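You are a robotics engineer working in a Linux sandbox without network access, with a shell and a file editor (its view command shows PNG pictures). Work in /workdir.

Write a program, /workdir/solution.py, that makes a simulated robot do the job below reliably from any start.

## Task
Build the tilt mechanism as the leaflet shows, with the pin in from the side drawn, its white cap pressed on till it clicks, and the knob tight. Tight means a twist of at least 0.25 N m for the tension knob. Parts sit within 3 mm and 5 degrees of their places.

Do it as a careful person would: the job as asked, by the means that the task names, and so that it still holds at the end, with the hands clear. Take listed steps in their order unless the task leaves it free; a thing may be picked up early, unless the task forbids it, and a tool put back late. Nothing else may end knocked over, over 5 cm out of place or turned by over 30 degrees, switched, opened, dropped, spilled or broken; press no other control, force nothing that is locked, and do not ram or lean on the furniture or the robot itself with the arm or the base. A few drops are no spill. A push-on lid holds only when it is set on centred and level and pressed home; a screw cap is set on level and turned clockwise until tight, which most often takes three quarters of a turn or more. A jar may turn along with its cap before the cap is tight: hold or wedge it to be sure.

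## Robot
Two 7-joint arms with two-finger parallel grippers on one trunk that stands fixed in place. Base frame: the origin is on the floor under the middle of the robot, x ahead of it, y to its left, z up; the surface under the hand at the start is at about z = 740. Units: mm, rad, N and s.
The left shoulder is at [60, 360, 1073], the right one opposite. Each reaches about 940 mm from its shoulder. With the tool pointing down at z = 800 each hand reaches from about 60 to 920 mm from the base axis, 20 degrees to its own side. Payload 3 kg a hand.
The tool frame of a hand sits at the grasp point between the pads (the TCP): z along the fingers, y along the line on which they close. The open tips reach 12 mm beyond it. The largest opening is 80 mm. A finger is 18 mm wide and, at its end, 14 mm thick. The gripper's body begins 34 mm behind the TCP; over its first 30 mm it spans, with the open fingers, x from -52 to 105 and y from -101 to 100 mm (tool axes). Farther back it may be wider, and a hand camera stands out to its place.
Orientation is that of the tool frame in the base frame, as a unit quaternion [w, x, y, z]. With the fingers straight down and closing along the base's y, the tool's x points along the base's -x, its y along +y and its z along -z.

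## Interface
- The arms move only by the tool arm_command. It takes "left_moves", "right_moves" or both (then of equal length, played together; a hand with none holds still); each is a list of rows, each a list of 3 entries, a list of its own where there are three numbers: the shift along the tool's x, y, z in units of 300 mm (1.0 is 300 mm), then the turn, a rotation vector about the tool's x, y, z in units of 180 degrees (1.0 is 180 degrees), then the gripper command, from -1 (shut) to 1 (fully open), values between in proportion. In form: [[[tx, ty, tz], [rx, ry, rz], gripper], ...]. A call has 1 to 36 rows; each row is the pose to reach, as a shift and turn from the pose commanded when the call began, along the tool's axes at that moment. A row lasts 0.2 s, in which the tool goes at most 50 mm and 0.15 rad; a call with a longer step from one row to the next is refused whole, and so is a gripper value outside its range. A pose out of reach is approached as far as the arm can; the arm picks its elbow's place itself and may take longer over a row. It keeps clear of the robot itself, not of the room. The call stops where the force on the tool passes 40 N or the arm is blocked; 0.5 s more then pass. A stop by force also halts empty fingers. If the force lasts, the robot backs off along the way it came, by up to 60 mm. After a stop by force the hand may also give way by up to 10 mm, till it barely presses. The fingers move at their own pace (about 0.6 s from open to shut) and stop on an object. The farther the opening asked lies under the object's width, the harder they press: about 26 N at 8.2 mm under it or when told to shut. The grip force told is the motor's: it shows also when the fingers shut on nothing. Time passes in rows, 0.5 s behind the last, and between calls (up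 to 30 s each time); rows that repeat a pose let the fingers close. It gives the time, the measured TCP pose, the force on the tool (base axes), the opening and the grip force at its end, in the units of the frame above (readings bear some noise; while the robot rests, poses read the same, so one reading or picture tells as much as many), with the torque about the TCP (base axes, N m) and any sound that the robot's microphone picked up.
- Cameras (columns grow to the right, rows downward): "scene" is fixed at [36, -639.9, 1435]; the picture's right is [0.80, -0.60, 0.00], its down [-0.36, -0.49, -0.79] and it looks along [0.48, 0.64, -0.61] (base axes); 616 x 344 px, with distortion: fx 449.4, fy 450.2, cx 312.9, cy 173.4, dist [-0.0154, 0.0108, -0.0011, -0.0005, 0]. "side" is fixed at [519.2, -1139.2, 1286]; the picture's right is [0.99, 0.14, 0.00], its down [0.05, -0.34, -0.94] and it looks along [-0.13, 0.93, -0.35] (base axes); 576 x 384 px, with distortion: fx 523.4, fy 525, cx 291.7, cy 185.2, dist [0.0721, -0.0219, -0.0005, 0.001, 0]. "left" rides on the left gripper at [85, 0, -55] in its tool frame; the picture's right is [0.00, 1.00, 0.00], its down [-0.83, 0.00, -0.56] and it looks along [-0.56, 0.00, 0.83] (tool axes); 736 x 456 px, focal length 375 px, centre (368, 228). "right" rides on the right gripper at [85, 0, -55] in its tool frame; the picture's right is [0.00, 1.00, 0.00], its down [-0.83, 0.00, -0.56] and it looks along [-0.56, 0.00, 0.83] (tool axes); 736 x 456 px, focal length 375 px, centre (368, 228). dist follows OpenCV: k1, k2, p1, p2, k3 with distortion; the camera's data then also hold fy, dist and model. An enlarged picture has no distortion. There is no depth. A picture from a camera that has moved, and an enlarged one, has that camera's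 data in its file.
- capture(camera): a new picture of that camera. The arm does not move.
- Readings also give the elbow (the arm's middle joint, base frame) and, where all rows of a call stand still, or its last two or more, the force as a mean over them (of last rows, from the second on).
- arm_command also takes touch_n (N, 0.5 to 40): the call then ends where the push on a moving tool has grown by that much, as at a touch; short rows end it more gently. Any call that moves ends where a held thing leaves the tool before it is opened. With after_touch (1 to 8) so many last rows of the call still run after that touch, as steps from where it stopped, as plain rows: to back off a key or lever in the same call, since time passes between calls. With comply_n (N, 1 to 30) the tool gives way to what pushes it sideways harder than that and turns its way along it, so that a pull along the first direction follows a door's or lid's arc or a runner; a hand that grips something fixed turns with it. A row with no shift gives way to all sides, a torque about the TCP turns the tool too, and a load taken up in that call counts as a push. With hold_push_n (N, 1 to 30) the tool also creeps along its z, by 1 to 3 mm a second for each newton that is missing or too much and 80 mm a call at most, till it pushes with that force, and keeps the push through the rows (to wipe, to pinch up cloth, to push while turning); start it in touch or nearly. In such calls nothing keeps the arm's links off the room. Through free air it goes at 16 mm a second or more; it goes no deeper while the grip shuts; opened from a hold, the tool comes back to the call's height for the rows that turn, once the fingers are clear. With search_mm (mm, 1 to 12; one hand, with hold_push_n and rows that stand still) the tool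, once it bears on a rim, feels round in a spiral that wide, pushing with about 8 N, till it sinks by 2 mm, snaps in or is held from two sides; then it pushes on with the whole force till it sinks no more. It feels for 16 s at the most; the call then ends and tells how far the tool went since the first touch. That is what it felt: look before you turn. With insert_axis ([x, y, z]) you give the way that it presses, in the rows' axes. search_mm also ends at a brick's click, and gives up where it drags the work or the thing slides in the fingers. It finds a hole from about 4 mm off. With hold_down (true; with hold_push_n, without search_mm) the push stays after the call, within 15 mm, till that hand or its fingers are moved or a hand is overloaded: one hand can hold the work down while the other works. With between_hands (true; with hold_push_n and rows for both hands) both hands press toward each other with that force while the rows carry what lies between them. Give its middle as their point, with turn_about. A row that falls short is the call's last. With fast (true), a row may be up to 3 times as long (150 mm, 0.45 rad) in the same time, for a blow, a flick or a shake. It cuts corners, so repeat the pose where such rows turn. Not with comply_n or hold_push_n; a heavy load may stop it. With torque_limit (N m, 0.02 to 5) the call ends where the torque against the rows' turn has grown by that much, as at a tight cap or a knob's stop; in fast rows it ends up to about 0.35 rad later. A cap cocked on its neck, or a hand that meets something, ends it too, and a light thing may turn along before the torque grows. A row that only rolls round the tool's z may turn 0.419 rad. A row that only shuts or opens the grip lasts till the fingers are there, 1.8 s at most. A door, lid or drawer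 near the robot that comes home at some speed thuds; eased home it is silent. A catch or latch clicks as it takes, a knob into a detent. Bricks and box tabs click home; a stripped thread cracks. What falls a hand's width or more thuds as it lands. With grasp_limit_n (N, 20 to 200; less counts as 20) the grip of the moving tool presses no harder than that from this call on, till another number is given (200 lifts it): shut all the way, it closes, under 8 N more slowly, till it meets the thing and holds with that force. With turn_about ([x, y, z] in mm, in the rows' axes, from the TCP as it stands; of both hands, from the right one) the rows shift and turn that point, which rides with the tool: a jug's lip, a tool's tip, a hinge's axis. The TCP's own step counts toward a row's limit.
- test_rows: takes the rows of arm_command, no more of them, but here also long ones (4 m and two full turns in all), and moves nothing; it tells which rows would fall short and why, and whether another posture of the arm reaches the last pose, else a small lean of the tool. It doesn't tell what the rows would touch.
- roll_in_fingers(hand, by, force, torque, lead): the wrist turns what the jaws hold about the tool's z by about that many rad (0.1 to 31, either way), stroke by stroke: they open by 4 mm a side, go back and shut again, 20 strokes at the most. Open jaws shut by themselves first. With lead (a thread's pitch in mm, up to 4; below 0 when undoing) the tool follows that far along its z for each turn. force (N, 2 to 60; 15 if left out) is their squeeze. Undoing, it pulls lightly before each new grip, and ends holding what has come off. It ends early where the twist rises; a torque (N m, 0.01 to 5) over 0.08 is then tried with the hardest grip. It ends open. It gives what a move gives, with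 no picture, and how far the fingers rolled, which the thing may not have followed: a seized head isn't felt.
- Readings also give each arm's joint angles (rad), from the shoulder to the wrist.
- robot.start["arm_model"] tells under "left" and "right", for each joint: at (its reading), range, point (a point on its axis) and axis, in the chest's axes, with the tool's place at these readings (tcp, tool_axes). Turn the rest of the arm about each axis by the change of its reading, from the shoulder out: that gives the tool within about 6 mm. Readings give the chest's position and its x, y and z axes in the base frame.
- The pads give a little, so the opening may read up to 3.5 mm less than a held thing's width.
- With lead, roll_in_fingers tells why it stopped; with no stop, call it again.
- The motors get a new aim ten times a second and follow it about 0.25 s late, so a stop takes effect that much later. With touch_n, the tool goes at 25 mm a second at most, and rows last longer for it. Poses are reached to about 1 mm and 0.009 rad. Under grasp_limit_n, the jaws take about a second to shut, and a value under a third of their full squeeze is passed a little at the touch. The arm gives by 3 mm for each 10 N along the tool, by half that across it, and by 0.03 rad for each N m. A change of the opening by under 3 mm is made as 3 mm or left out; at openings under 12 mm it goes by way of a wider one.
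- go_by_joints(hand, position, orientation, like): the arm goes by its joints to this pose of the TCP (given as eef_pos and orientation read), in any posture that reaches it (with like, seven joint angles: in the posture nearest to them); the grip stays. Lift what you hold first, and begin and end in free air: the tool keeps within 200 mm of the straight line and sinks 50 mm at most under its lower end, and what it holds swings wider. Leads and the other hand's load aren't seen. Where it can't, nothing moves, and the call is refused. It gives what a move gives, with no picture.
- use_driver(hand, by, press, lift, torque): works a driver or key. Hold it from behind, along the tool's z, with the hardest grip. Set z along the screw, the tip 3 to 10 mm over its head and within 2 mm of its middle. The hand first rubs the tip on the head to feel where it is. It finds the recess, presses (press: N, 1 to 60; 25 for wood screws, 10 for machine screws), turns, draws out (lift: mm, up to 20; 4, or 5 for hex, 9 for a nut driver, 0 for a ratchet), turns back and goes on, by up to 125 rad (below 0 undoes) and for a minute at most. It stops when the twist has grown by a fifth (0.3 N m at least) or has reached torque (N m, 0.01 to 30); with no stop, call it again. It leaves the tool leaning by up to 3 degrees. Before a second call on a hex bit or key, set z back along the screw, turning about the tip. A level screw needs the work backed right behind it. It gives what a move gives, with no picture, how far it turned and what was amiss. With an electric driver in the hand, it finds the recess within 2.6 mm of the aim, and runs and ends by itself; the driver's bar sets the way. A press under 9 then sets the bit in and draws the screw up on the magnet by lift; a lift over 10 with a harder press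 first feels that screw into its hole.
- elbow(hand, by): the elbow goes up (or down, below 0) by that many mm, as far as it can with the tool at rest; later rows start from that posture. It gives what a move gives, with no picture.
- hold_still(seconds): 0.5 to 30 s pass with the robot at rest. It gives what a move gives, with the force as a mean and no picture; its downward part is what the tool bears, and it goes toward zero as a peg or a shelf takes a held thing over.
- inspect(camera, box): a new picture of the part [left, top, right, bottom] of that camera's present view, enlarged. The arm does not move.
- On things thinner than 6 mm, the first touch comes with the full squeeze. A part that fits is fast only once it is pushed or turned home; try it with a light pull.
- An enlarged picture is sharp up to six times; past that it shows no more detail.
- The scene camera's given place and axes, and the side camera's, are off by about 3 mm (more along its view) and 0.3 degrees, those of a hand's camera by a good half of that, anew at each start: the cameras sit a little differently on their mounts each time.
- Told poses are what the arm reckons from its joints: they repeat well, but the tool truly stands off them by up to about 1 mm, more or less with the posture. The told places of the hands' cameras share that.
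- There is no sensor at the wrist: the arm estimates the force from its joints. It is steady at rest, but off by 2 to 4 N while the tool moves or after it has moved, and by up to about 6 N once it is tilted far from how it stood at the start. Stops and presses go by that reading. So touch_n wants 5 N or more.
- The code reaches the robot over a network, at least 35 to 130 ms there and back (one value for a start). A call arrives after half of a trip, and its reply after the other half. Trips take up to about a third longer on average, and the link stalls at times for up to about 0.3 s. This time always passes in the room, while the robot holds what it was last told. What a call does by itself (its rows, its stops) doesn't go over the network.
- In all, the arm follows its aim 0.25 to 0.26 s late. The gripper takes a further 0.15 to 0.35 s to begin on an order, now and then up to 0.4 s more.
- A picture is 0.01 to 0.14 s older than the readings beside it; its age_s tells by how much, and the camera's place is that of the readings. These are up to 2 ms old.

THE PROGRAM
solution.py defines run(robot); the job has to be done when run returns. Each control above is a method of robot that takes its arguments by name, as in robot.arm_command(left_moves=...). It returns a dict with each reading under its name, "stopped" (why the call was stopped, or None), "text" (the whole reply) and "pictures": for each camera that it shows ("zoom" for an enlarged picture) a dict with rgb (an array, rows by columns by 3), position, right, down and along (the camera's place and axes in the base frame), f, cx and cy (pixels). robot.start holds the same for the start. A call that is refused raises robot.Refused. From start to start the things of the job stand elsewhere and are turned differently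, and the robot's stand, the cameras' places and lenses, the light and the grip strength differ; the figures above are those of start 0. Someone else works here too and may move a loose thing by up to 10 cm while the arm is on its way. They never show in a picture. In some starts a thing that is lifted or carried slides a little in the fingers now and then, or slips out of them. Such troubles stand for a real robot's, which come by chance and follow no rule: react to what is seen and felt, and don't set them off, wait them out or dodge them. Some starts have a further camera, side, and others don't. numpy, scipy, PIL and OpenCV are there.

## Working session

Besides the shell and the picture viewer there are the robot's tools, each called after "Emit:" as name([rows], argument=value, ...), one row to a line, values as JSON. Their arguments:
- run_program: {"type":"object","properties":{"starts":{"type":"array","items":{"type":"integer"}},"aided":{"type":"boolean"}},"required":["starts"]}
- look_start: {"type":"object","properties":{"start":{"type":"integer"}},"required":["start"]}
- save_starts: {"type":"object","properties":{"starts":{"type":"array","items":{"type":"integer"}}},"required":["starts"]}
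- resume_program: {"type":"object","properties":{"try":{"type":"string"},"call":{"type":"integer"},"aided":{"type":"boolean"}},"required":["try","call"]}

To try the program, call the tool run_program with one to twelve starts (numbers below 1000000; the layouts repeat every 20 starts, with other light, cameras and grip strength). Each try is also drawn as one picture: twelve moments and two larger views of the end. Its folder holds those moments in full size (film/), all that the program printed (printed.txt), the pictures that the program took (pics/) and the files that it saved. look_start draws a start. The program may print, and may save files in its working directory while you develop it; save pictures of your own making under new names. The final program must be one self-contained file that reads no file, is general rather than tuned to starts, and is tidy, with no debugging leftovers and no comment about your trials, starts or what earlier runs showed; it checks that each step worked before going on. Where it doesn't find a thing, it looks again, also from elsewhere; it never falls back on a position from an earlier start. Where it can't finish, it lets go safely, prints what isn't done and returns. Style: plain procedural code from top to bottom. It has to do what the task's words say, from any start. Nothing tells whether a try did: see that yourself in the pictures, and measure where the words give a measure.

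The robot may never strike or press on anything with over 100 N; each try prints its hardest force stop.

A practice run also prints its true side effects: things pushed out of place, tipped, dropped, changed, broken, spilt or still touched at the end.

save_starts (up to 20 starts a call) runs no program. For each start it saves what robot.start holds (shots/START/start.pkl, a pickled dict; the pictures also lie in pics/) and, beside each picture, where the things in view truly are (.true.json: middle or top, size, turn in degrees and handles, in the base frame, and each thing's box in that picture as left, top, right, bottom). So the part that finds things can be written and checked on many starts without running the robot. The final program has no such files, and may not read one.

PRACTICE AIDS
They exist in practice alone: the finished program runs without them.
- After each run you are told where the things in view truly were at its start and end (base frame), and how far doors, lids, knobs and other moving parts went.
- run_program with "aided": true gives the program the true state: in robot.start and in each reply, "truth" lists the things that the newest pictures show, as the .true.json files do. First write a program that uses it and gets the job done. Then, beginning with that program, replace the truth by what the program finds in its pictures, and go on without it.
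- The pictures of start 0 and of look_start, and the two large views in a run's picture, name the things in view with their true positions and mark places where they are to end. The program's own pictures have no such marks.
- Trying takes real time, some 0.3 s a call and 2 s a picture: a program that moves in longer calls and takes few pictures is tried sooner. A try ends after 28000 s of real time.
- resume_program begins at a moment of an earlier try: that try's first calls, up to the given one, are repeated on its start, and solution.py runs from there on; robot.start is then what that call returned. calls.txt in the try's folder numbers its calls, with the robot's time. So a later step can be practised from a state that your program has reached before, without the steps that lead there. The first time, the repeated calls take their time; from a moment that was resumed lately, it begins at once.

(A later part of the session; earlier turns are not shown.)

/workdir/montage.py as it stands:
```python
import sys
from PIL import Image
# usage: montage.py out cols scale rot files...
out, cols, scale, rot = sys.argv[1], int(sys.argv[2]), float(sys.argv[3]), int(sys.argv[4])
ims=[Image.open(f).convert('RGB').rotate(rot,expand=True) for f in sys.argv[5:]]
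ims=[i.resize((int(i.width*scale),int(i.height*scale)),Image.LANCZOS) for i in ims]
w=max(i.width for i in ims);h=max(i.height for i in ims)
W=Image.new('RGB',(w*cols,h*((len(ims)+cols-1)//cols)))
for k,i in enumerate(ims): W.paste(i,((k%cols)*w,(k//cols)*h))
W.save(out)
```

```bash
cd /workdir && ls && cat p1_geom.py p2_parts.py
```

```text
body.py
debug.py
dev.py
exp.py
lib.py
models0.py
montage.py
p1_geom.py
p2_parts.py
p3_arm.py
pics
runs
shots
show_truth.py
solution.py
start0
t1.py
t2.py
t3.py
t4.py
t5.py
t6.py
from types import SimpleNamespace

import cv2
import numpy as np
from scipy.spatial.transform import Rotation

PI = np.pi


# ---------------------------------------------------------------- poses (4 x 4, mm and rad)

def pose(at=(0, 0, 0), turn=(0, 0, 0)):
    T = np.eye(4)
    T[:3, :3] = cv2.Rodrigues(np.array(turn, float))[0]
    T[:3, 3] = at
    return T


def flat(x, y, z, yaw=0.0):
    return pose((x, y, z), (0, 0, yaw))


def inv(T):
    return np.linalg.inv(T)


def apply(T, points):
    return np.asarray(points, float) @ T[:3, :3].T + T[:3, 3]


def six(T):
    """Shift and rotation vector of a pose."""
    return np.r_[T[:3, 3], Rotation.from_matrix(T[:3, :3]).as_rotvec()]


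def yaw_of(T):
    return np.arctan2(T[1, 0], T[0, 0])


def wrap(angle):
    return (angle + PI) % (2 * PI) - PI


def length(v):
    return np.linalg.norm(v, axis=-1)


# ---------------------------------------------------------------- shapes

def circle(r, gap=1.5):
    a = np.linspace(0, 2 * PI, max(16, int(2 * PI * r / gap)), endpoint=False)
    return r * np.c_[np.cos(a), np.sin(a)]


def rounded(corners, r):
    """A polygon with its corners rounded off."""
    corners, out = np.array(corners, float), []
    for a, b, c in zip(np.roll(corners, 1, 0), corners, np.roll(corners, -1, 0)):
        u, v = (a - b) / length(a - b), (c - b) / length(c - b)
        cut = r / np.tan(np.arccos(u @ v) / 2)
        out += [b + cut * ((1 - t) ** 2 * u + t ** 2 * v) for t in np.linspace(0, 1, 7)]
    return np.array(out)


def trace(line, z, gap):
    """Evenly spaced points, each with its direction, along a closed line at height z."""
    line = np.r_[line, line[:1]]
    run = np.r_[0, np.cumsum(length(np.diff(line, axis=0)))]
    s = np.linspace(0, run[-1], max(16, int(run[-1] / gap)), endpoint=False) + gap / 2
    a, b = (np.c_[np.interp(t, run, line[:, 0]), np.interp(t, run, line[:, 1]), t * 0 + z] for t in (s, s + 0.01))
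    return np.c_[a, (b - a) / np.maximum(length(b - a), 1e-9)[:, None]]


def solid(section, heights, edges, at):
    """A body for hiding tests: its section as a bitmap of 8 cells to the mm, a little shrunk."""
    low = section.min(0) - 1
    cells = np.zeros(((section.max(0) + 1 - low) * 8).astype(int)[::-1], np.uint8)
    cv2.fillPoly(cells, [np.round((section - low) * 8 * 16).astype(np.int32)], 1, shift=4)
    return dict(cells=cv2.erode(cells, np.ones((5, 5))), low=low, heights=heights, section=section,
                edges=np.concatenate(edges), at=at, back=inv(at))


def prism(outline, z0, z1, at=np.eye(4), gap=2.0, holes=(), scales=(1, 1)):
    outline = np.array(outline, float)
    edges = [trace(line * scale, z, gap) for line in (outline, *holes) for z, scale in zip((z0, z1), scales)]
    if len(outline) <= 8:
        edges += [[[x, y, z, 0, 0, 1]] for x, y in outline for z in np.arange(z0 + gap / 2, z1, gap)]
    return solid(outline * min(scales), (z0, z1), edges, at)


def lathe(profile, at=np.eye(4), gap=1.5):
    """A turned body; the profile (radius, height) runs counterclockwise from its underside."""
    profile = np.array(profile, float)
    edges = [trace(circle(r, 0.3), z, gap) for r, z in profile if r > 0]
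    body = solid(profile, None, edges, at)
    if profile[0, 0] == 0:
        body = solid(np.r_[profile, profile[::-1] * (-1, 1)], None, edges, at)
    return dict(body, profile=profile, gap=gap)


def contour(body, eye):
    """Points on the lines where a turned body curves out of sight of the eye."""
    rows, side, away = [np.zeros((0, 6))], np.arctan2(eye[1], eye[0]), length(eye[:2])
    for (r0, z0), (r1, z1) in zip(body["profile"], body["profile"][1:]):
        if z1 - z0 < 2 or min(r0, r1) == 0:
            continue
        cosine = (r0 + (r1 - r0) / (z1 - z0) * (eye[2] - z0)) / max(away, 1e-6)
        if abs(cosine) < 1:
            t = np.arange(body["gap"] / 2, z1 - z0, body["gap"])[:, None] / (z1 - z0)
            for a in (side + np.arccos(cosine), side - np.arccos(cosine)):
                p, q = (np.array([r * np.cos(a), r * np.sin(a), z]) for r, z in ((r0, z0), (r1, z1)))
                rows.append(np.c_[p + t * (q - p), np.tile((q - p) / length(q - p), (len(t), 1))])
    return np.concatenate(rows)


def inside(shape, points):
    """Which of the points, given in the shape's frame, lie within it."""
    hit = np.zeros(len(points), bool)
    for body in shape:
        p = apply(body["back"], points)
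        if body["heights"]:
            near = np.flatnonzero((p[:, 2] > body["heights"][0] + 0.15) & (p[:, 2] < body["heights"][1] - 0.15))
            q = p[near, :2]
        else:
            near, q = np.arange(len(p)), np.c_[np.hypot(p[:, 0], p[:, 1]), p[:, 2]]
        q = (q - body["low"]) * 8 + 0.5
        rows, cols = body["cells"].shape
        ok = (q[:, 0] > 0) & (q[:, 1] > 0) & (q[:, 0] < cols) & (q[:, 1] < rows)
        hit[near[ok]] |= body["cells"][q[ok, 1].astype(int), q[ok, 0].astype(int)] > 0
    return hit


# ---------------------------------------------------------------- fitting a shape to pictures

def project(view, points):
    p = apply(view["back"], points)
    return p[..., :2] / np.maximum(p[..., 2:], 1.0) * view["f"] + view["centre"]


def make_view(picture, shift=(0, 0, 0)):
    """A picture with its camera's pose, moved by shift."""
    T = np.eye(4)
    T[:3, :3] = Rotation.from_matrix(np.array([picture[k] for k in ("right", "down", "along")]).T).as_matrix()
    T[:3, 3] = np.add(picture["position"], shift)
    rgb = np.asarray(picture["rgb"], np.float32)
    return dict(T=T, back=inv(T), f=picture["f"], centre=np.array([picture["cx"], picture["cy"]]) - 0.5,
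                rgb=rgb, soft=cv2.GaussianBlur(rgb, (0, 0), 0.8), hand=[])


def visible_edges(view, shape, T, others=()):
    """The edge points of a shape at pose T that the view shows, in the shape's frame."""
    eye, rows = apply(inv(T), view["T"][:3, 3]), []
    for body in shape:
        e = body["edges"] if body["heights"] else np.r_[body["edges"], contour(body, apply(body["back"], eye))]
        rows.append(np.c_[apply(body["at"], e[:, :3]), e[:, 3:] @ body["at"][:3, :3].T])
    rows = np.concatenate(rows)
    uv = project(view, apply(T, rows[:, :3]))
    rows = rows[((uv > 3) & (uv < np.array(view["rgb"].shape[1::-1]) - 4)).all(1)]
    ray = (eye - rows[:, :3]) / length(eye - rows[:, :3])[:, None]
    seen = np.abs((ray * rows[:, 3:]).sum(1)) < 0.97
    steps = np.r_[0.5, 1:40:1.2, 40:150:2.5]
    for thing, at in [(shape, T), *others]:
        k = np.flatnonzero(seen)
        path = rows[k, None, :3] + steps[:, None] * ray[k, None]
        seen[k] = ~inside(thing, apply(inv(at) @ T, path.reshape(-1, 3))).reshape(len(k), len(steps)).any(1)
    for thing, at in view["hand"]:
        k = np.flatnonzero(seen)
        path = eye - np.minimum(np.arange(60, 135, 2.0), length(eye - rows[k, :3])[:, None])[..., None] * ray[k, None]
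        seen[k] = ~inside(thing, apply(inv(at) @ T, path.reshape(-1, 3))).reshape(path.shape[:2]).any(1)
    return rows[seen]


def measure_edges(view, rows, T, reach):
    """For each edge point: how the pose moves it across the edge, and the offsets (mm) and
    weights of the strongest edges that the picture has within reach of it."""
    points = apply(T, rows[:, :3])
    uv = project(view, points)
    along = project(view, apply(T, rows[:, :3] + 0.1 * rows[:, 3:])) - uv
    along /= length(along)[:, None]
    across = along[:, ::-1] * (1, -1)
    scale = view["f"] / apply(view["back"], points)[:, 2]
    moves = [project(view, apply(T @ pose(d[:3], d[3:]), rows[:, :3])) - uv for d in np.eye(6) * 1e-3]
    slope = np.stack([(m * across).sum(1) for m in moves], 1) * 1e3 / scale[:, None]
    s = np.arange(-int(reach * np.median(scale)) - 4, int(reach * np.median(scale)) + 5)
    line = uv[:, None] + s[:, None] * across[:, None]
    tone = sum(cv2.remap(view["soft"], (line + t * along[:, None]).astype(np.float32), None, cv2.INTER_LINEAR,
                         borderMode=cv2.BORDER_REPLICATE) for t in (-3, -1.5, 0, 1.5, 3)) / 5
    step = length(tone[:, 2:] - tone[:, :-2])
    a, b, c = step[:, :-2], step[:, 1:-1], step[:, 2:]
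    contrast = b / (tone[:, 2:-2].mean(2) + 30)
    peak = np.where((b >= a) & (b > c), contrast, 0)
    best = np.argsort(-peak, 1)[:, :5]
    offset = s[2:-2] + 0.5 * (c - a) / np.maximum(2 * b - a - c, 1e-6)
    offset, peak = np.take_along_axis(offset, best, 1), np.take_along_axis(peak, best, 1)
    noise = max(0.03, 3 * np.median(contrast))
    weight = peak ** 4 / (peak ** 4 + noise ** 4) * np.sqrt(peak / np.maximum(peak[:, :1], 1e-6))
    return slope, np.where(peak > 0, offset, 0) / scale[:, None], weight, np.maximum(0.1, 0.6 / scale)


def fit(views, shape, guess, slack, others=(), reach=4.0):
    """The pose near the guess that lays the shape's edges on those of the views, and the share of
    its edges found there. slack: how far the guess may be off, along and about the shape's axes."""
    T, slack, share = guess, np.maximum(slack, 1e-5), 0.0
    for stage, span in enumerate((reach, max(reach / 2.5, 1.2), 1.0)):
        found = [(view, visible_edges(view, shape, T, others)) for view in views]
        found = [measure_edges(view, rows, T, span) for view, rows in found if len(rows) > 10]
        if not found:
            return guess, 0.0
        slope, offset, weight, sharp = (np.concatenate(x) for x in zip(*found))
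        off = six(inv(guess) @ T)
        spread = np.minimum(slack, span / 2 / np.maximum(np.abs(slope).max(0), 1e-6))
        tries = np.random.default_rng(stage).normal(size=(12 if stage == 0 else 3, 6)) * spread
        tries[0] = 0
        for blur in np.r_[np.geomspace(span / 3, 0.08, 12), 0, 0, 0]:
            width = np.maximum(blur, sharp)[:, None]
            miss = offset - (tries @ slope.T)[..., None]
            match = weight * np.exp(-0.5 * (miss / width) ** 2)
            pull = match / (match.sum(2, keepdims=True) + 0.1) / (4 * width ** 2)
            normal = np.einsum("kn,ni,nj->kij", pull.sum(2), slope, slope, optimize=True) + np.diag(slack ** -2.0)
            push = (pull * miss).sum(2) @ slope - (off + tries) / slack ** 2
            tries = tries + 1.3 * np.linalg.solve(normal, push[..., None])[..., 0]
        best = np.argmax(np.log(match.sum(2) + 0.1).sum(1) / 4 - 0.5 * (((off + tries) / slack) ** 2).sum(1))
        T = T @ pose(tries[best, :3], tries[best, 3:])
        share = ((np.abs(miss[best]) < 2.5 * width) & (weight > 0.3)).any(1).mean()
    return T, share


# ---------------------------------------------------------------- the parts and the hand

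ACROSS = pose(turn=(PI / 2, 0, 0))      # a section drawn in x and z, extruded toward -y
ALONG = pose(turn=(0, PI / 2, 0))       # a turned body whose axis is x
TABLE, MAT = 740.0, 3.0
BOLT_X, BOLT_TOP, PEGS_X, PIVOT_Z, CHEEK_Y = 50.0, 96.0, (79.0, -66.0), 28.0, 30.0


def rectangle(x0, x1, y0, y1):
    return [(x0, y0), (x1, y0), (x1, y1), (x0, y1)]


def plate_shape():
    ear = np.array([(95, 40), (100, 68), (68, 72), (50, 40)], float)
    outline = rounded(np.r_[ear, ear[::-1] * (-1, 1), -ear, ear[::-1] * (1, -1)], 9.8)
    slots = [circle(4, 0.5) * (1.38, 1) + (x, y) for x in (-83, 83) for y in (-57, 57)]
    cheek = [(-56, 3.9), (56, 3.9), (56, 17.8), (20.1, 43.8), (-20.1, 43.8), (-56, 17.8)]
    bore = [circle(4.75, 0.3) + (0, PIVOT_Z)]
    posts = [lathe([(0, 3.9), (4, 3.9), (4, top - 1), (3, top), (0, top)], flat(x, 0, 0))
             for x, top in ((PEGS_X[0], 12.9), (PEGS_X[1], 12.9), (BOLT_X, BOLT_TOP))]
    return [prism(outline, 0, 3.9, gap=3, holes=slots), prism(cheek, 26.5, CHEEK_Y, ACROSS, holes=bore),
            prism(cheek, -CHEEK_Y, -26.5, ACROSS, holes=bore), *posts]


def knob_shape():
    a = np.linspace(0, 2 * PI, 120, endpoint=False)
    star = (24.3 + 2.67 * np.cos(6 * a))[:, None] * np.c_[np.cos(a), np.sin(a)]
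    return [prism(star, 11, 25, gap=1.5, scales=(0.968, 1)), prism(star, 25, 28, gap=1.5, scales=(1, 0.888)),
            lathe([(0, 0), (12.05, 0), (13.08, 11), (0, 11)])]


def finger_shape():
    """The finger on the tool's +y side, with its pad's face in y = 0."""
    face = [(-8.6, -5.4), (8.6, -5.4), (8.6, 9.5), (6.3, 11.8), (-6.3, 11.8), (-8.6, 9.5)]
    shank = [(8.4, -5.4), (14.4, -5.4), (25.4, -21.9), (25.4, -34), (16.9, -34), (16.9, -21.9)]
    return [prism(face, -9.5, 0, ACROSS, gap=1), prism(face, -14.4, -9.5, ACROSS, gap=1),
            prism(shank, -9.75, 9.75, flat(0, 0, 0, PI / 2) @ ACROSS, gap=1)]


FINGER = finger_shape()
SHAPES = {
    "plate": plate_shape(),
    "stop": [lathe([(4.6, 0), (12, 0), (12, 10), (5.6, 10), (4.6, 8.95)], gap=1)],
    "housing": [prism(rectangle(-80, 92, -25.5, 25.5), 0, 27.5, holes=[circle(4.6, 0.3) + (BOLT_X, 0)]),
                prism(circle(4.8, 0.3) + (0, 14), -25.5, 25.5, ACROSS, gap=1.5),
                lathe([(13.8, 27.5), (19.85, 27.5), (18, 60), (13.8, 60)], flat(-45, 0, 0))],
    "pin": [lathe([(0, -14), (8, -14), (9, -13), (9, 0), (4, 0), (4, 70.8), (2.8, 72), (0, 72)], ALONG, gap=1)],
    "cap": [lathe([(0, -17), (7.8, -17), (9, -15.8), (9, 0), (5.75, 0), (4.3, -1.45), (4.3, -11), (0, -11)], ALONG,
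                  gap=1)],
    "cup": [lathe([(4.5, 0), (20, 0), (20, 11), (17.95, 11), (16.75, 9.8), (16.75, 3), (4.5, 3)])],
    "spring": [lathe([(11, 1), (16, 1), (16, 37), (11, 37)])],
    "cover": [lathe([(20, 0), (24.4, 0), (21.9, 27), (4.45, 27), (4.45, 25), (18, 25)])],
    "knob": knob_shape(),
}
```

```bash
cd /workdir && cat p3_arm.py exp.py body.py debug.py dev.py
```

```text
# ---------------------------------------------------------------- moving and looking

SHOULDER = {"left": np.array([60.0, 360, 1073]), "right": np.array([60.0, -360, 1073])}
SIDE = {"left": 1, "right": -1}
DOWN = pose(turn=(0, PI, 0))
state = SimpleNamespace()


class NotDone(Exception):
    pass


def call(control, **arguments):
    reply = getattr(state.robot, control)(**arguments)
    state.reading = {**state.reading, **reply}
    return reply


def tool(hand):
    w, x, y, z = state.reading[hand + "_orientation"]
    return pose(state.reading[hand + "_eef_pos"], Rotation.from_quat([x, y, z, w]).as_rotvec())


def opening(hand):
    return state.reading[hand + "_opening"]


def down(at, yaw=0.0, tilt=0.0):
    """A tool pose with the fingers down and the camera looking toward yaw; tilt raises the camera."""
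    return flat(*at, yaw) @ pose(turn=(0, tilt, 0)) @ DOWN


def shifted(T, by):
    return pose(by) @ T


def wrist_turn(hand, T):
    """The bearing of a tool pose from the shoulder, and its yaw from the middle of the wrist's range."""
    x, y, _ = T[:3, 3] - 207 * T[:3, 2] - SHOULDER[hand]
    middle = np.arctan2(y, x) - SIDE[hand] * PI / 4
    return middle, wrap(np.arctan2(-T[0, 1], T[1, 1]) - middle)


def stretch(hand, T):
    """The distance from shoulder to wrist at a tool pose."""
    x, y, z = apply(inv(T), SHOULDER[hand])
    return np.hypot(np.hypot(x, y) - 88, z + 207)


def in_reach(hand, T):
    return 250 < stretch(hand, T) < 700 and abs(wrist_turn(hand, T)[1]) < 2.65


def posture(hand, goal):
    """The joint angles for a tool pose with the elbow upright, or None where the arm has none."""
    arm = {key: np.array(value, float) for key, value in state.robot.start["arm_model"][hand].items()}
    middle, turn = wrist_turn(hand, goal)
    q = np.array([-SIDE[hand] * middle - PI / 4, 0.3, 0, 2.0, 0, 0.8, SIDE[hand] * turn - PI / 4])
    for _ in range(12):
        T, axes, points = pose(state.robot.start["chest position"]), [], []
        for point, axis, angle in zip(arm["point"], arm["axis"], q - arm["at"]):
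            axes.append(T[:3, :3] @ axis)
            points.append(apply(T, point))
            T = T @ pose(point, axis * angle) @ pose(-point)
        at, R = apply(T, arm["tcp"]), T[:3, :3] @ arm["tool_axes"].T
        miss = np.r_[goal[:3, 3] - at, 200 * np.cross(R.T, goal[:3, :3].T).sum(0)]
        if length(miss) < 1:
            return q if ((q > arm["range"][:, 0] + 0.12) & (q < arm["range"][:, 1] - 0.12)).all() else None
        slope = np.c_[np.cross(axes, at - np.array(points)), 400 * np.array(axes)] * (np.arange(7) != 2)[:, None]
        q += np.clip(np.linalg.solve(slope @ slope.T + np.eye(7), slope @ miss), -0.5, 0.5)
    return None


def raise_elbow(hand):
    """In free air, bring an elbow that has drifted sideways back upright."""
    q = posture(hand, tool(hand))
    if q is not None and abs(state.reading[hand + "_joint angles"][2]) > 0.3:
        call("go_by_joints", hand=hand, position=state.reading[hand + "_eef_pos"],
             orientation=state.reading[hand + "_orientation"], like=q.tolist())


def way(hand, start, goal, step=40.0):
    """Poses from start to goal, on a straight line and round the way that the wrist can turn."""
    a, b = (sum(wrist_turn(hand, T)) for T in (start, goal))
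    lean = flat(0, 0, 0, -a) @ start
    bend = six(inv(lean) @ flat(0, 0, 0, -b) @ goal)[3:]
    shift = goal[:3, 3] - start[:3, 3]
    count = int(max(length(shift) / step, np.hypot(b - a, length(bend)) / min(0.13, step / 150))) + 1
    poses = []
    for t in np.arange(1, count + 1) / count:
        T = flat(0, 0, 0, a + t * (b - a)) @ lean @ pose(turn=t * bend)
        T[:3, 3] = start[:3, 3] + t * shift
        poses.append(T)
    return poses


def rows_for(hand, start, poses):
    steps = [six(inv(start) @ T) for T in poses]
    return [[list(d[:3] / 300), list(d[3:] / PI), state.jaws[hand] / 40 - 1] for d in steps]


def move(goals, step=40.0, **options):
    """Move one hand or both to their goals. Tells why the move was cut short, or None."""
    while True:
        ways = {hand: way(hand, tool(hand), goal, step) for hand, goal in goals.items()}
        count = max(map(len, ways.values()))
        rows = {hand + "_moves": rows_for(hand, tool(hand), (poses + poses[-1:] * count)[:min(count, 22)])
                for hand, poses in ways.items()}
        before = {hand: tool(hand) for hand in goals}
        stopped = call("arm_command", **rows, **options)["stopped"]
        if stopped or count <= 22:
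            return stopped
        if all(length(six(inv(before[hand]) @ tool(hand)) * (1, 1, 1, 100, 100, 100)) < 3 for hand in goals):
            return "out of reach"


def go(hand, goal, within=1.5, step=40.0):
    """Move through free air, and correct until the tool is within so many mm of the goal."""
    for _ in range(4):
        stopped = move({hand: goal}, step)
        miss = length(six(inv(tool(hand)) @ goal) * (1, 1, 1, 80, 80, 80))
        if stopped:
            raise NotDone(f"the {hand} hand was stopped: {stopped}")
        if miss < within:
            return
    if miss > within + 3:
        raise NotDone(f"the {hand} hand falls {miss:.0f} mm short")


def set_jaws(hand, width, force=200):
    state.jaws[hand] = float(np.clip(width, 0, 80))
    call("arm_command", grasp_limit_n=force, **{hand + "_moves": rows_for(hand, np.eye(4), [np.eye(4)] * 2)})


def fingers(width):
    """Both fingers, in the tool's frame."""
    return [dict(body, at=T @ body["at"], back=body["back"] @ inv(T))
            for T in (flat(0, width / 2, 0), flat(0, -width / 2, 0, PI)) for body in FINGER]


def calibrate(hand, picture):
    """Find where a hand's camera truly sits, from where it shows the hand's own fingers."""
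    view = make_view(picture)
    T, share = fit([view], fingers(opening(hand)), tool(hand), [2.5, 1.5, 2.5, 0.002, 0.001, 0.002], reach=6)
    state.mount[hand] = inv(tool(hand)) @ view["T"]
    state.lens[hand] = dict(f=view["f"], centre=view["centre"], size=np.array(view["rgb"].shape[1::-1]))
    state.camera_shift[hand] = -six(inv(tool(hand)) @ T)[:3]
    return share > 0.5


def look(hand, points=None):
    """A view from a hand's camera: the whole of it, or enlarged to the part that shows the points."""
    lens = state.lens[hand]
    if points is None:
        picture = call("capture", camera=hand)["pictures"][hand]
    else:
        uv = np.clip(project(dict(lens, back=inv(tool(hand) @ state.mount[hand])), points), 0, lens["size"])
        size = lens["size"] * np.clip((np.ptp(uv, axis=0) / lens["size"]).max(), 1 / 6, 1)
        low = np.clip((uv.min(0) + uv.max(0) - size) / 2, 0, lens["size"] - size)
        picture = call("inspect", camera=hand, box=[int(v) for v in np.r_[low, low + size]])["pictures"]["zoom"]
    view = make_view(picture, tool(hand)[:3, :3] @ state.camera_shift[hand])
    view["hand"] = [(fingers(opening(hand)), tool(hand))]
    return view


def cloud(name, T, margin=0.0):
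    p = np.concatenate([apply(T @ b["at"], b["edges"][:, :3]) for b in SHAPES[name]])
    return np.concatenate([p[::5] + d for d in np.r_[np.eye(3), -np.eye(3)] * margin]) if margin else p

def begin(robot):
    state.robot, state.reading = robot, robot.start
    state.jaws = {h: opening(h) for h in SIDE}
    state.mount, state.lens, state.camera_shift = {}, {}, {}
    for h in SIDE:
        calibrate(h, robot.start["pictures"][h] if h in robot.start["pictures"] else call("capture", camera=h)["pictures"][h])

def true_pose(name, k=0):
    full = dict(plate="seat plate", stop="rubber stop", housing="rocker housing", pin="pivot pin", cap="pin cap", cup="spring cup", spring="tilt spring", cover="spring cover", knob="tension knob")[name]
    t = [t for t in call("capture", camera="side")["truth"] if t["name"] == full][k]
    x, y, z = t["centre"]; a = np.radians(t["yaw"] + 90)
    if name == "pin": return flat(x, y + 29, z, -PI / 2)
    if name == "cap": return flat(x, y + 8.5, z, PI / 2)
    return flat(x, y, t["foot_top_z"][0], a) @ flat(-6 * (name == "housing"), 0, 0)

def slack_for(name, shift, tilt, spin):
    s = [shift, shift, shift, tilt, tilt, spin]
    if name in ("pin", "cap"): s[3:] = [0, tilt, spin]
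    if name in ("stop", "cup", "spring", "cover"): s[5] = 0
    return s

placed = []
def see(hand, name, guess, slack, others=(), reach=4.0):
    return fit([look(hand, cloud(name, guess, reach + 2))], SHAPES[name], guess, slack, others, reach)[0]

def pick(hand, name, T, at, yaw, tilt, width, lift=130, force=200):
    grip = lambda T: down(apply(T, at), yaw(T), tilt)
    state.jaws[hand] = min(80, width + 20)
    here = tool(hand); here[2, 3] = max(here[2, 3], 920); go(hand, here)
    over = grip(T); over[2, 3] = 920; raise_elbow(hand); go(hand, over); raise_elbow(hand)
    go(hand, shifted(grip(T), (0, 0, 70)))
    T = see(hand, name, T, slack_for(name, 1.5, 0.005, 0.02))
    go(hand, shifted(grip(T), (0, 0, 15)), 0.5)
    move({hand: grip(T)}, 10, touch_n=10)
    set_jaws(hand, width + 3); set_jaws(hand, 0, 20)
    if force > 20: set_jaws(hand, 0, force)
    H = inv(tool(hand)) @ T
    print("held", name, six(H))
    go(hand, shifted(tool(hand), (0, 0, lift)))
    return inhand(hand, name, H)

def inhand(hand, name, H):
    T = see(hand, name, tool(hand) @ H, slack_for(name, 1.5, 0.03, 0.02))
    H2 = inv(tool(hand)) @ T
    print("in hand", name, H2[:3, 3], "change", six(H2 @ inv(H)) * (1, 1, 1, 57, 57, 57))
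    return H2

def plate_look(hand, P, held=None):
    others = [(SHAPES[n], P @ S) for n, S in placed] + ([(SHAPES[held[0]], tool(hand) @ held[1])] if held else [])
    return see(hand, "plate", P, [1.5, 1.5, 1.5, 0.004, 0.004, 0.01], others)

def goal_for(hand, name, H, target, yaw):
    G = target @ inv(H)
    if name in ("stop", "cup", "spring", "cover", "knob"):
        G = target @ flat(0, 0, 0, yaw - np.arctan2(-G[0, 1], G[1, 1])) @ inv(H)
    return G

def put(hand, name, H, P, seat, entry, yaw, width, extra=1.5, hover=20, release=True):
    up = lambda z: P @ flat(0, 0, z - seat[2, 3]) @ seat
    G = goal_for(hand, name, H, up(entry + hover), yaw); G[2, 3] = max(G[2, 3], tool(hand)[2, 3]); go(hand, G); raise_elbow(hand)
    go(hand, goal_for(hand, name, H, up(entry + hover), yaw))
    P = plate_look(hand, P, (name, H)); H = inhand(hand, name, H)
    go(hand, goal_for(hand, name, H, up(entry + 3), yaw), 0.3)
    print(move({hand: goal_for(hand, name, H, up(seat[2, 3] - extra), yaw)}, 5, touch_n=8))
    print("part in plate", six(inv(P) @ tool(hand) @ H))
    if release:
        set_jaws(hand, width + 10)
        go(hand, shifted(tool(hand), (0, 0, 60 if name != "cup" else 70)))
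        P = plate_look(hand, P)
        T = see(hand, name, P @ seat, slack_for(name, 1.5, 0.02, 0.02), [(SHAPES["plate"], P)] + [(SHAPES[n], P @ S) for n, S in placed])
        print("seated", name, six(inv(P) @ T))
        placed.append((name, seat))
        here = tool(hand); here[2, 3] = 930; go(hand, here)
    return P

def park(hand):
    here = tool(hand); here[2, 3] = max(here[2, 3], 930); go(hand, here)
    go(hand, down((380, SIDE[hand] * 420, 1000)))

def run(robot):
    import json
    begin(robot)
    tr = []
    for x, tilt in ((450, 0.594), (620, 0.4)):
        move({h: down((x, SIDE[h] * 190, 1060), 0, tilt) for h in SIDE})
        for h in SIDE:
            r = call("capture", camera=h)
            import pickle
            tr.append(dict(hand=h, picture=r["pictures"][h], truth=r["truth"], tool=tool(h), opening=opening(h), shift=state.camera_shift[h]))
    L = [t for v in tr for t in v["truth"] if t["name"] == "leaflet"]
    c = np.array(L[0]["centre"]) if L else np.array([900, 50, 873.])
    h = "left" if c[1] > 0 else "right"
    move({k: down((min(560, c[0] - 280), c[1] if k == h else c[1] + SIDE[k] * 420, 1060), 0, -0.25 if k == h else 0) for k in SIDE})
    r = call("inspect", camera=h, box=[118, 60, 618, 370]) if 0 else call("capture", camera=h)
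    tr.append(dict(hand=h, picture=r["pictures"][h], truth=r["truth"], tool=tool(h), opening=opening(h), shift=state.camera_shift[h]))
    v = look(h, c + np.array([[0, 215, 0], [0, -215, 0], [-100, 215, -135], [-100, -215, -135], [100, 215, 135], [100, -215, 135]]))
    pickle.dump(tr, open("views.pkl", "wb"))


# ================= development only
import os as _os
_fit, _call, _count = fit, call, [0, 0]
np.set_printoptions(precision=2, suppress=True, linewidth=200)


def fit(views, shape, guess, slack, others=(), reach=4.0):
    T, share = _fit(views, shape, guess, slack, others, reach)
    name = next((k for k, v in SHAPES.items() if v is shape), "other")
    if getattr(state, "quiet", False):
        return T, share
    _count[0] += 1
    print(f"   fit {_count[0]:03d} {name} share {share:.2f} at", T[:3, 3], "yaw %.1f" % np.degrees(yaw_of(T)),
          "moved", six(inv(guess) @ T) * (1, 1, 1, 57.3, 57.3, 57.3))
    for k, view in enumerate(views):
        im = (255 * (view["rgb"] / 255) ** 0.7).astype(np.uint8).copy()
        for u, v in project(view, apply(T, visible_edges(view, shape, T, others)[:, :3])):
            cv2.circle(im, (int(u * 8), int(v * 8)), 8, (255, 0, 255), -1, cv2.LINE_AA, 3)
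        im = im[::-1, ::-1, ::-1].copy()
        cv2.putText(im, f"{_count[0]:03d} {name} {share:.2f}", (5, 20), 0, 0.7, (0, 255, 255), 2)
        cv2.imwrite(f"fit_{_count[0]:03d}_{k}.jpg", im)
    return T, share


def call(control, **arguments):
    r = _call(control, **arguments)
    _count[1] += 1
    if control not in ("capture", "inspect", "test_rows"):
        extra = [l for l in r["text"].split("\n") if not l.startswith(("left_", "right_", "chest", "time_s", "left joints", "right joints", "truth"))]
        for h in [h for h in SIDE if h + "_moves" in arguments or arguments.get("hand") == h]:
            print(f"      [{_count[1]} t={r['time_s']:.1f}] {h[0]} n={len(arguments.get(h + '_moves', []))}", np.array(r[h + "_eef_pos"]), "F", np.array(r[h + "_force"]),
                  "M", np.array(r[h + "_torque"]), "o", r[h + "_opening"], "g", r[h + "_finger_force"], "E", np.array(r[h + "_elbow"]).round(), "q", np.array(r[h + "_joint angles"]),
                  {k: v for k, v in arguments.items() if not k.endswith("moves") and k not in ("position", "orientation", "like")} or "", " | ".join(extra)[:400])
    return r


def truth(*names):
    for t in call("capture", camera="side" if "side" in state.robot.start["pictures"] else "scene").get("truth", []):
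        if not names or any(n in t["name"] for n in names):
            print("   TRUTH", t["name"], t["centre"], t["yaw"], t["tilt"], t["foot_top_z"], {k: v for k, v in t.items() if k not in ("name", "centre", "yaw", "tilt", "foot_top_z", "size", "box")} or "")
import json, numpy as np, cv2
from PIL import Image
def load(path):
    d = json.load(open(path[:-4] + '.json'))
    d['rgb'] = np.array(Image.open(path).convert('RGB'))
    return d
def proj(pic, P):
    d = np.asarray(P, float) - np.array(pic['position'])
    z = d @ np.array(pic['along'])
    return np.stack([pic['cx'] + pic['f'] * (d @ np.array(pic['right'])) / z, pic['cy'] + pic['f'] * (d @ np.array(pic['down'])) / z], -1)
def ortho(pic, o, a, b, ra, rb, s, grid=10, gamma=0.6):
    """plane through o with axes a (right) and b (up)"""
    A, B = np.meshgrid(np.arange(ra[0], ra[1], 1 / s), np.arange(rb[1], rb[0], -1 / s))
    uv = proj(pic, np.array(o) + A[..., None] * np.array(a) + B[..., None] * np.array(b)).astype(np.float32) - 0.5
    im = cv2.remap(pic['rgb'], uv[..., 0], uv[..., 1], cv2.INTER_CUBIC)
    im = (255 * (im / 255.) ** gamma).astype(np.uint8)
    ov = im.copy()
    for x in range(int(np.ceil(ra[0] / grid)) * grid, int(ra[1]), grid):
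        u = int(round((x - ra[0]) * s)); cv2.line(ov, (u, 0), (u, im.shape[0]), (0, 255, 255), 1); cv2.putText(im, str(x), (u + 2, 12), 0, 0.4, (255, 0, 0))
    for y in range(int(np.ceil(rb[0] / grid)) * grid, int(rb[1]), grid):
        v = int(round((rb[1] - y) * s)); cv2.line(ov, (0, v), (im.shape[1], v), (0, 255, 255), 1); cv2.putText(im, str(y), (2, v - 2), 0, 0.4, (255, 0, 0))
    return cv2.addWeighted(im, 0.75, ov, 0.25, 0)
def save(ims, path='/tmp/m.png', cols=1):
    w = max(i.shape[1] for i in ims); rows = [ims[k:k + cols] for k in range(0, len(ims), cols)]
    H = [max(i.shape[0] for i in r) for r in rows]
    W = np.zeros((sum(H), w * cols, 3), np.uint8); y = 0
    for r, h in zip(rows, H):
        for k, i in enumerate(r): W[y:y + i.shape[0], k * w:k * w + i.shape[1]] = i
        y += h
    Image.fromarray(W).save(path)
import p1_geom as G
def overlay(view, items, scale=1, others=(), gamma=0.7):
    im = (255 * (view['rgb'] / 255.) ** gamma).astype(np.uint8)
    im = cv2.resize(im, None, fx=scale, fy=scale, interpolation=cv2.INTER_CUBIC)
    for k, (shape, T) in enumerate(items):
        rows = G.visible_edges(view, shape, T, list(others) + [x for j, x in enumerate(items) if j != k])
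        for u, v in (G.project(view, G.apply(T, rows[:, :3])) + 0.5) * scale - 0.5:
            cv2.circle(im, (int(round(u*8)), int(round(v*8))), 8, [(255, 0, 0), (0, 255, 0), (255, 0, 255), (0,255,255)][k % 4], -1, cv2.LINE_AA, 3)
    return im
def refine(make, params, free, views, poses, slack, rounds=(3,2,1.2,0.8,0.6,0.5), others=lambda k,T: ()):
    """joint fit of dimensions and one pose for each view"""
    params = dict(params); poses0 = list(poses); poses = list(poses); nf = len(free); p0 = dict(params)
    from scipy.spatial import cKDTree
    for span in rounds:
        shape = make(**params); alts = [make(**dict(params, **{k: params[k] + 0.02})) for k in free]
        A = []; 
        for k, v in enumerate(views):
            T = poses[k]; rows = G.visible_edges(v, shape, T, others(k,T))
            slope, off, w, sharp = G.measure_edges(v, rows, T, span)
            uv = G.project(v, G.apply(T, rows[:, :3])); al = G.project(v, G.apply(T, rows[:, :3] + 0.1 * rows[:, 3:])) - uv
            al /= G.length(al)[:, None]; ac = al[:, ::-1] * (1, -1); sc = v['f'] / G.apply(v['back'], G.apply(T, rows[:, :3]))[:, 2]
            J = np.zeros((len(rows), nf + 6 * len(views))); J[:, nf + 6 * k:nf + 6 * k + 6] = slope
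            eye = G.apply(G.inv(T), v['T'][:3, 3])
            for j, alt in enumerate(alts):
                R = []
                for body in alt:
                    e = body["edges"] if body["heights"] else np.r_[body["edges"], G.contour(body, G.apply(body["back"], eye))]
                    R.append(np.c_[G.apply(body["at"], e[:, :3]), e[:, 3:] @ body["at"][:3, :3].T])
                R = np.concatenate(R); d, i = cKDTree(R).query(rows)
                g = ((G.project(v, G.apply(T, R[i, :3])) - uv) * ac).sum(1) / sc / 0.02
                J[:, j] = np.where(d < 0.15, g, 0)
            A.append((J, off, w, sharp))
        J, off, w, sharp = (np.concatenate(x) for x in zip(*A))
        sig = np.r_[[3.0] * nf, np.tile(slack, len(views))]
        o = np.r_[[params[k] - p0[k] for k in free], np.concatenate([G.six(G.inv(a) @ b) for a, b in zip(poses0, poses)])]
        x = np.zeros(len(sig))
        for blur in np.geomspace(span / 2.5, span / 6, 25):
            wd = np.maximum(blur, sharp)[:, None]; miss = off - (J @ x)[:, None]
            m = w * np.exp(-0.5 * (miss / wd) ** 2); p = m / (m.sum(1, keepdims=True) + 0.1) / (4 * wd ** 2)
            N = J.T @ (J * p.sum(1)[:, None]) + np.diag(sig ** -2.0)
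            x += np.linalg.solve(N, (p * miss).sum(1) @ J - (o + x) / sig ** 2)
        for j, k in enumerate(free): params[k] += x[j]
        poses = [T @ G.pose(x[nf + 6 * k:][:3], x[nf + 6 * k:][3:6]) for k, T in enumerate(poses)]
    sd = np.sqrt(np.diag(np.linalg.inv(N)))
    print(', '.join(f'{k}={params[k]:.2f}({sd[j]:.2f})' for j, k in enumerate(free)))
    return params, poses
import inspect
def defaults(f): return {k: p.default for k, p in inspect.signature(f).parameters.items()}
np.set_printoptions(precision=2, suppress=True, linewidth=170)
```

```bash
cd /workdir && sed -i 's/state.jaws = {h: opening(h) for h in SIDE}/state.jaws = {h: min(80, opening(h)) for h in SIDE}/' exp.py && cat p1_geom.py p2_parts.py p3_arm.py exp.py body.py > solution.py && ls runs/018_start21/ runs/018_start21/pics && python montage.py /tmp/m.png 3 0.8 180 $(ls runs/018_start2[1-6]/pics/*zoom.png)
```

```text
runs/018_start21/:
calls.txt
film
film.png
fit_001_0.jpg
fit_002_0.jpg
pics
printed.txt
solution.py
views.pkl

runs/018_start21/pics:
000_left.json
000_left.png
000_right.json
000_right.png
000_scene.json
000_scene.png
000_side.json
000_side.png
002_left.json
002_left.png
003_right.json
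003_right.png
006_left.json
006_left.png
007_right.json
007_right.png
009_right.json
009_right.png
010_zoom.json
010_zoom.png
```

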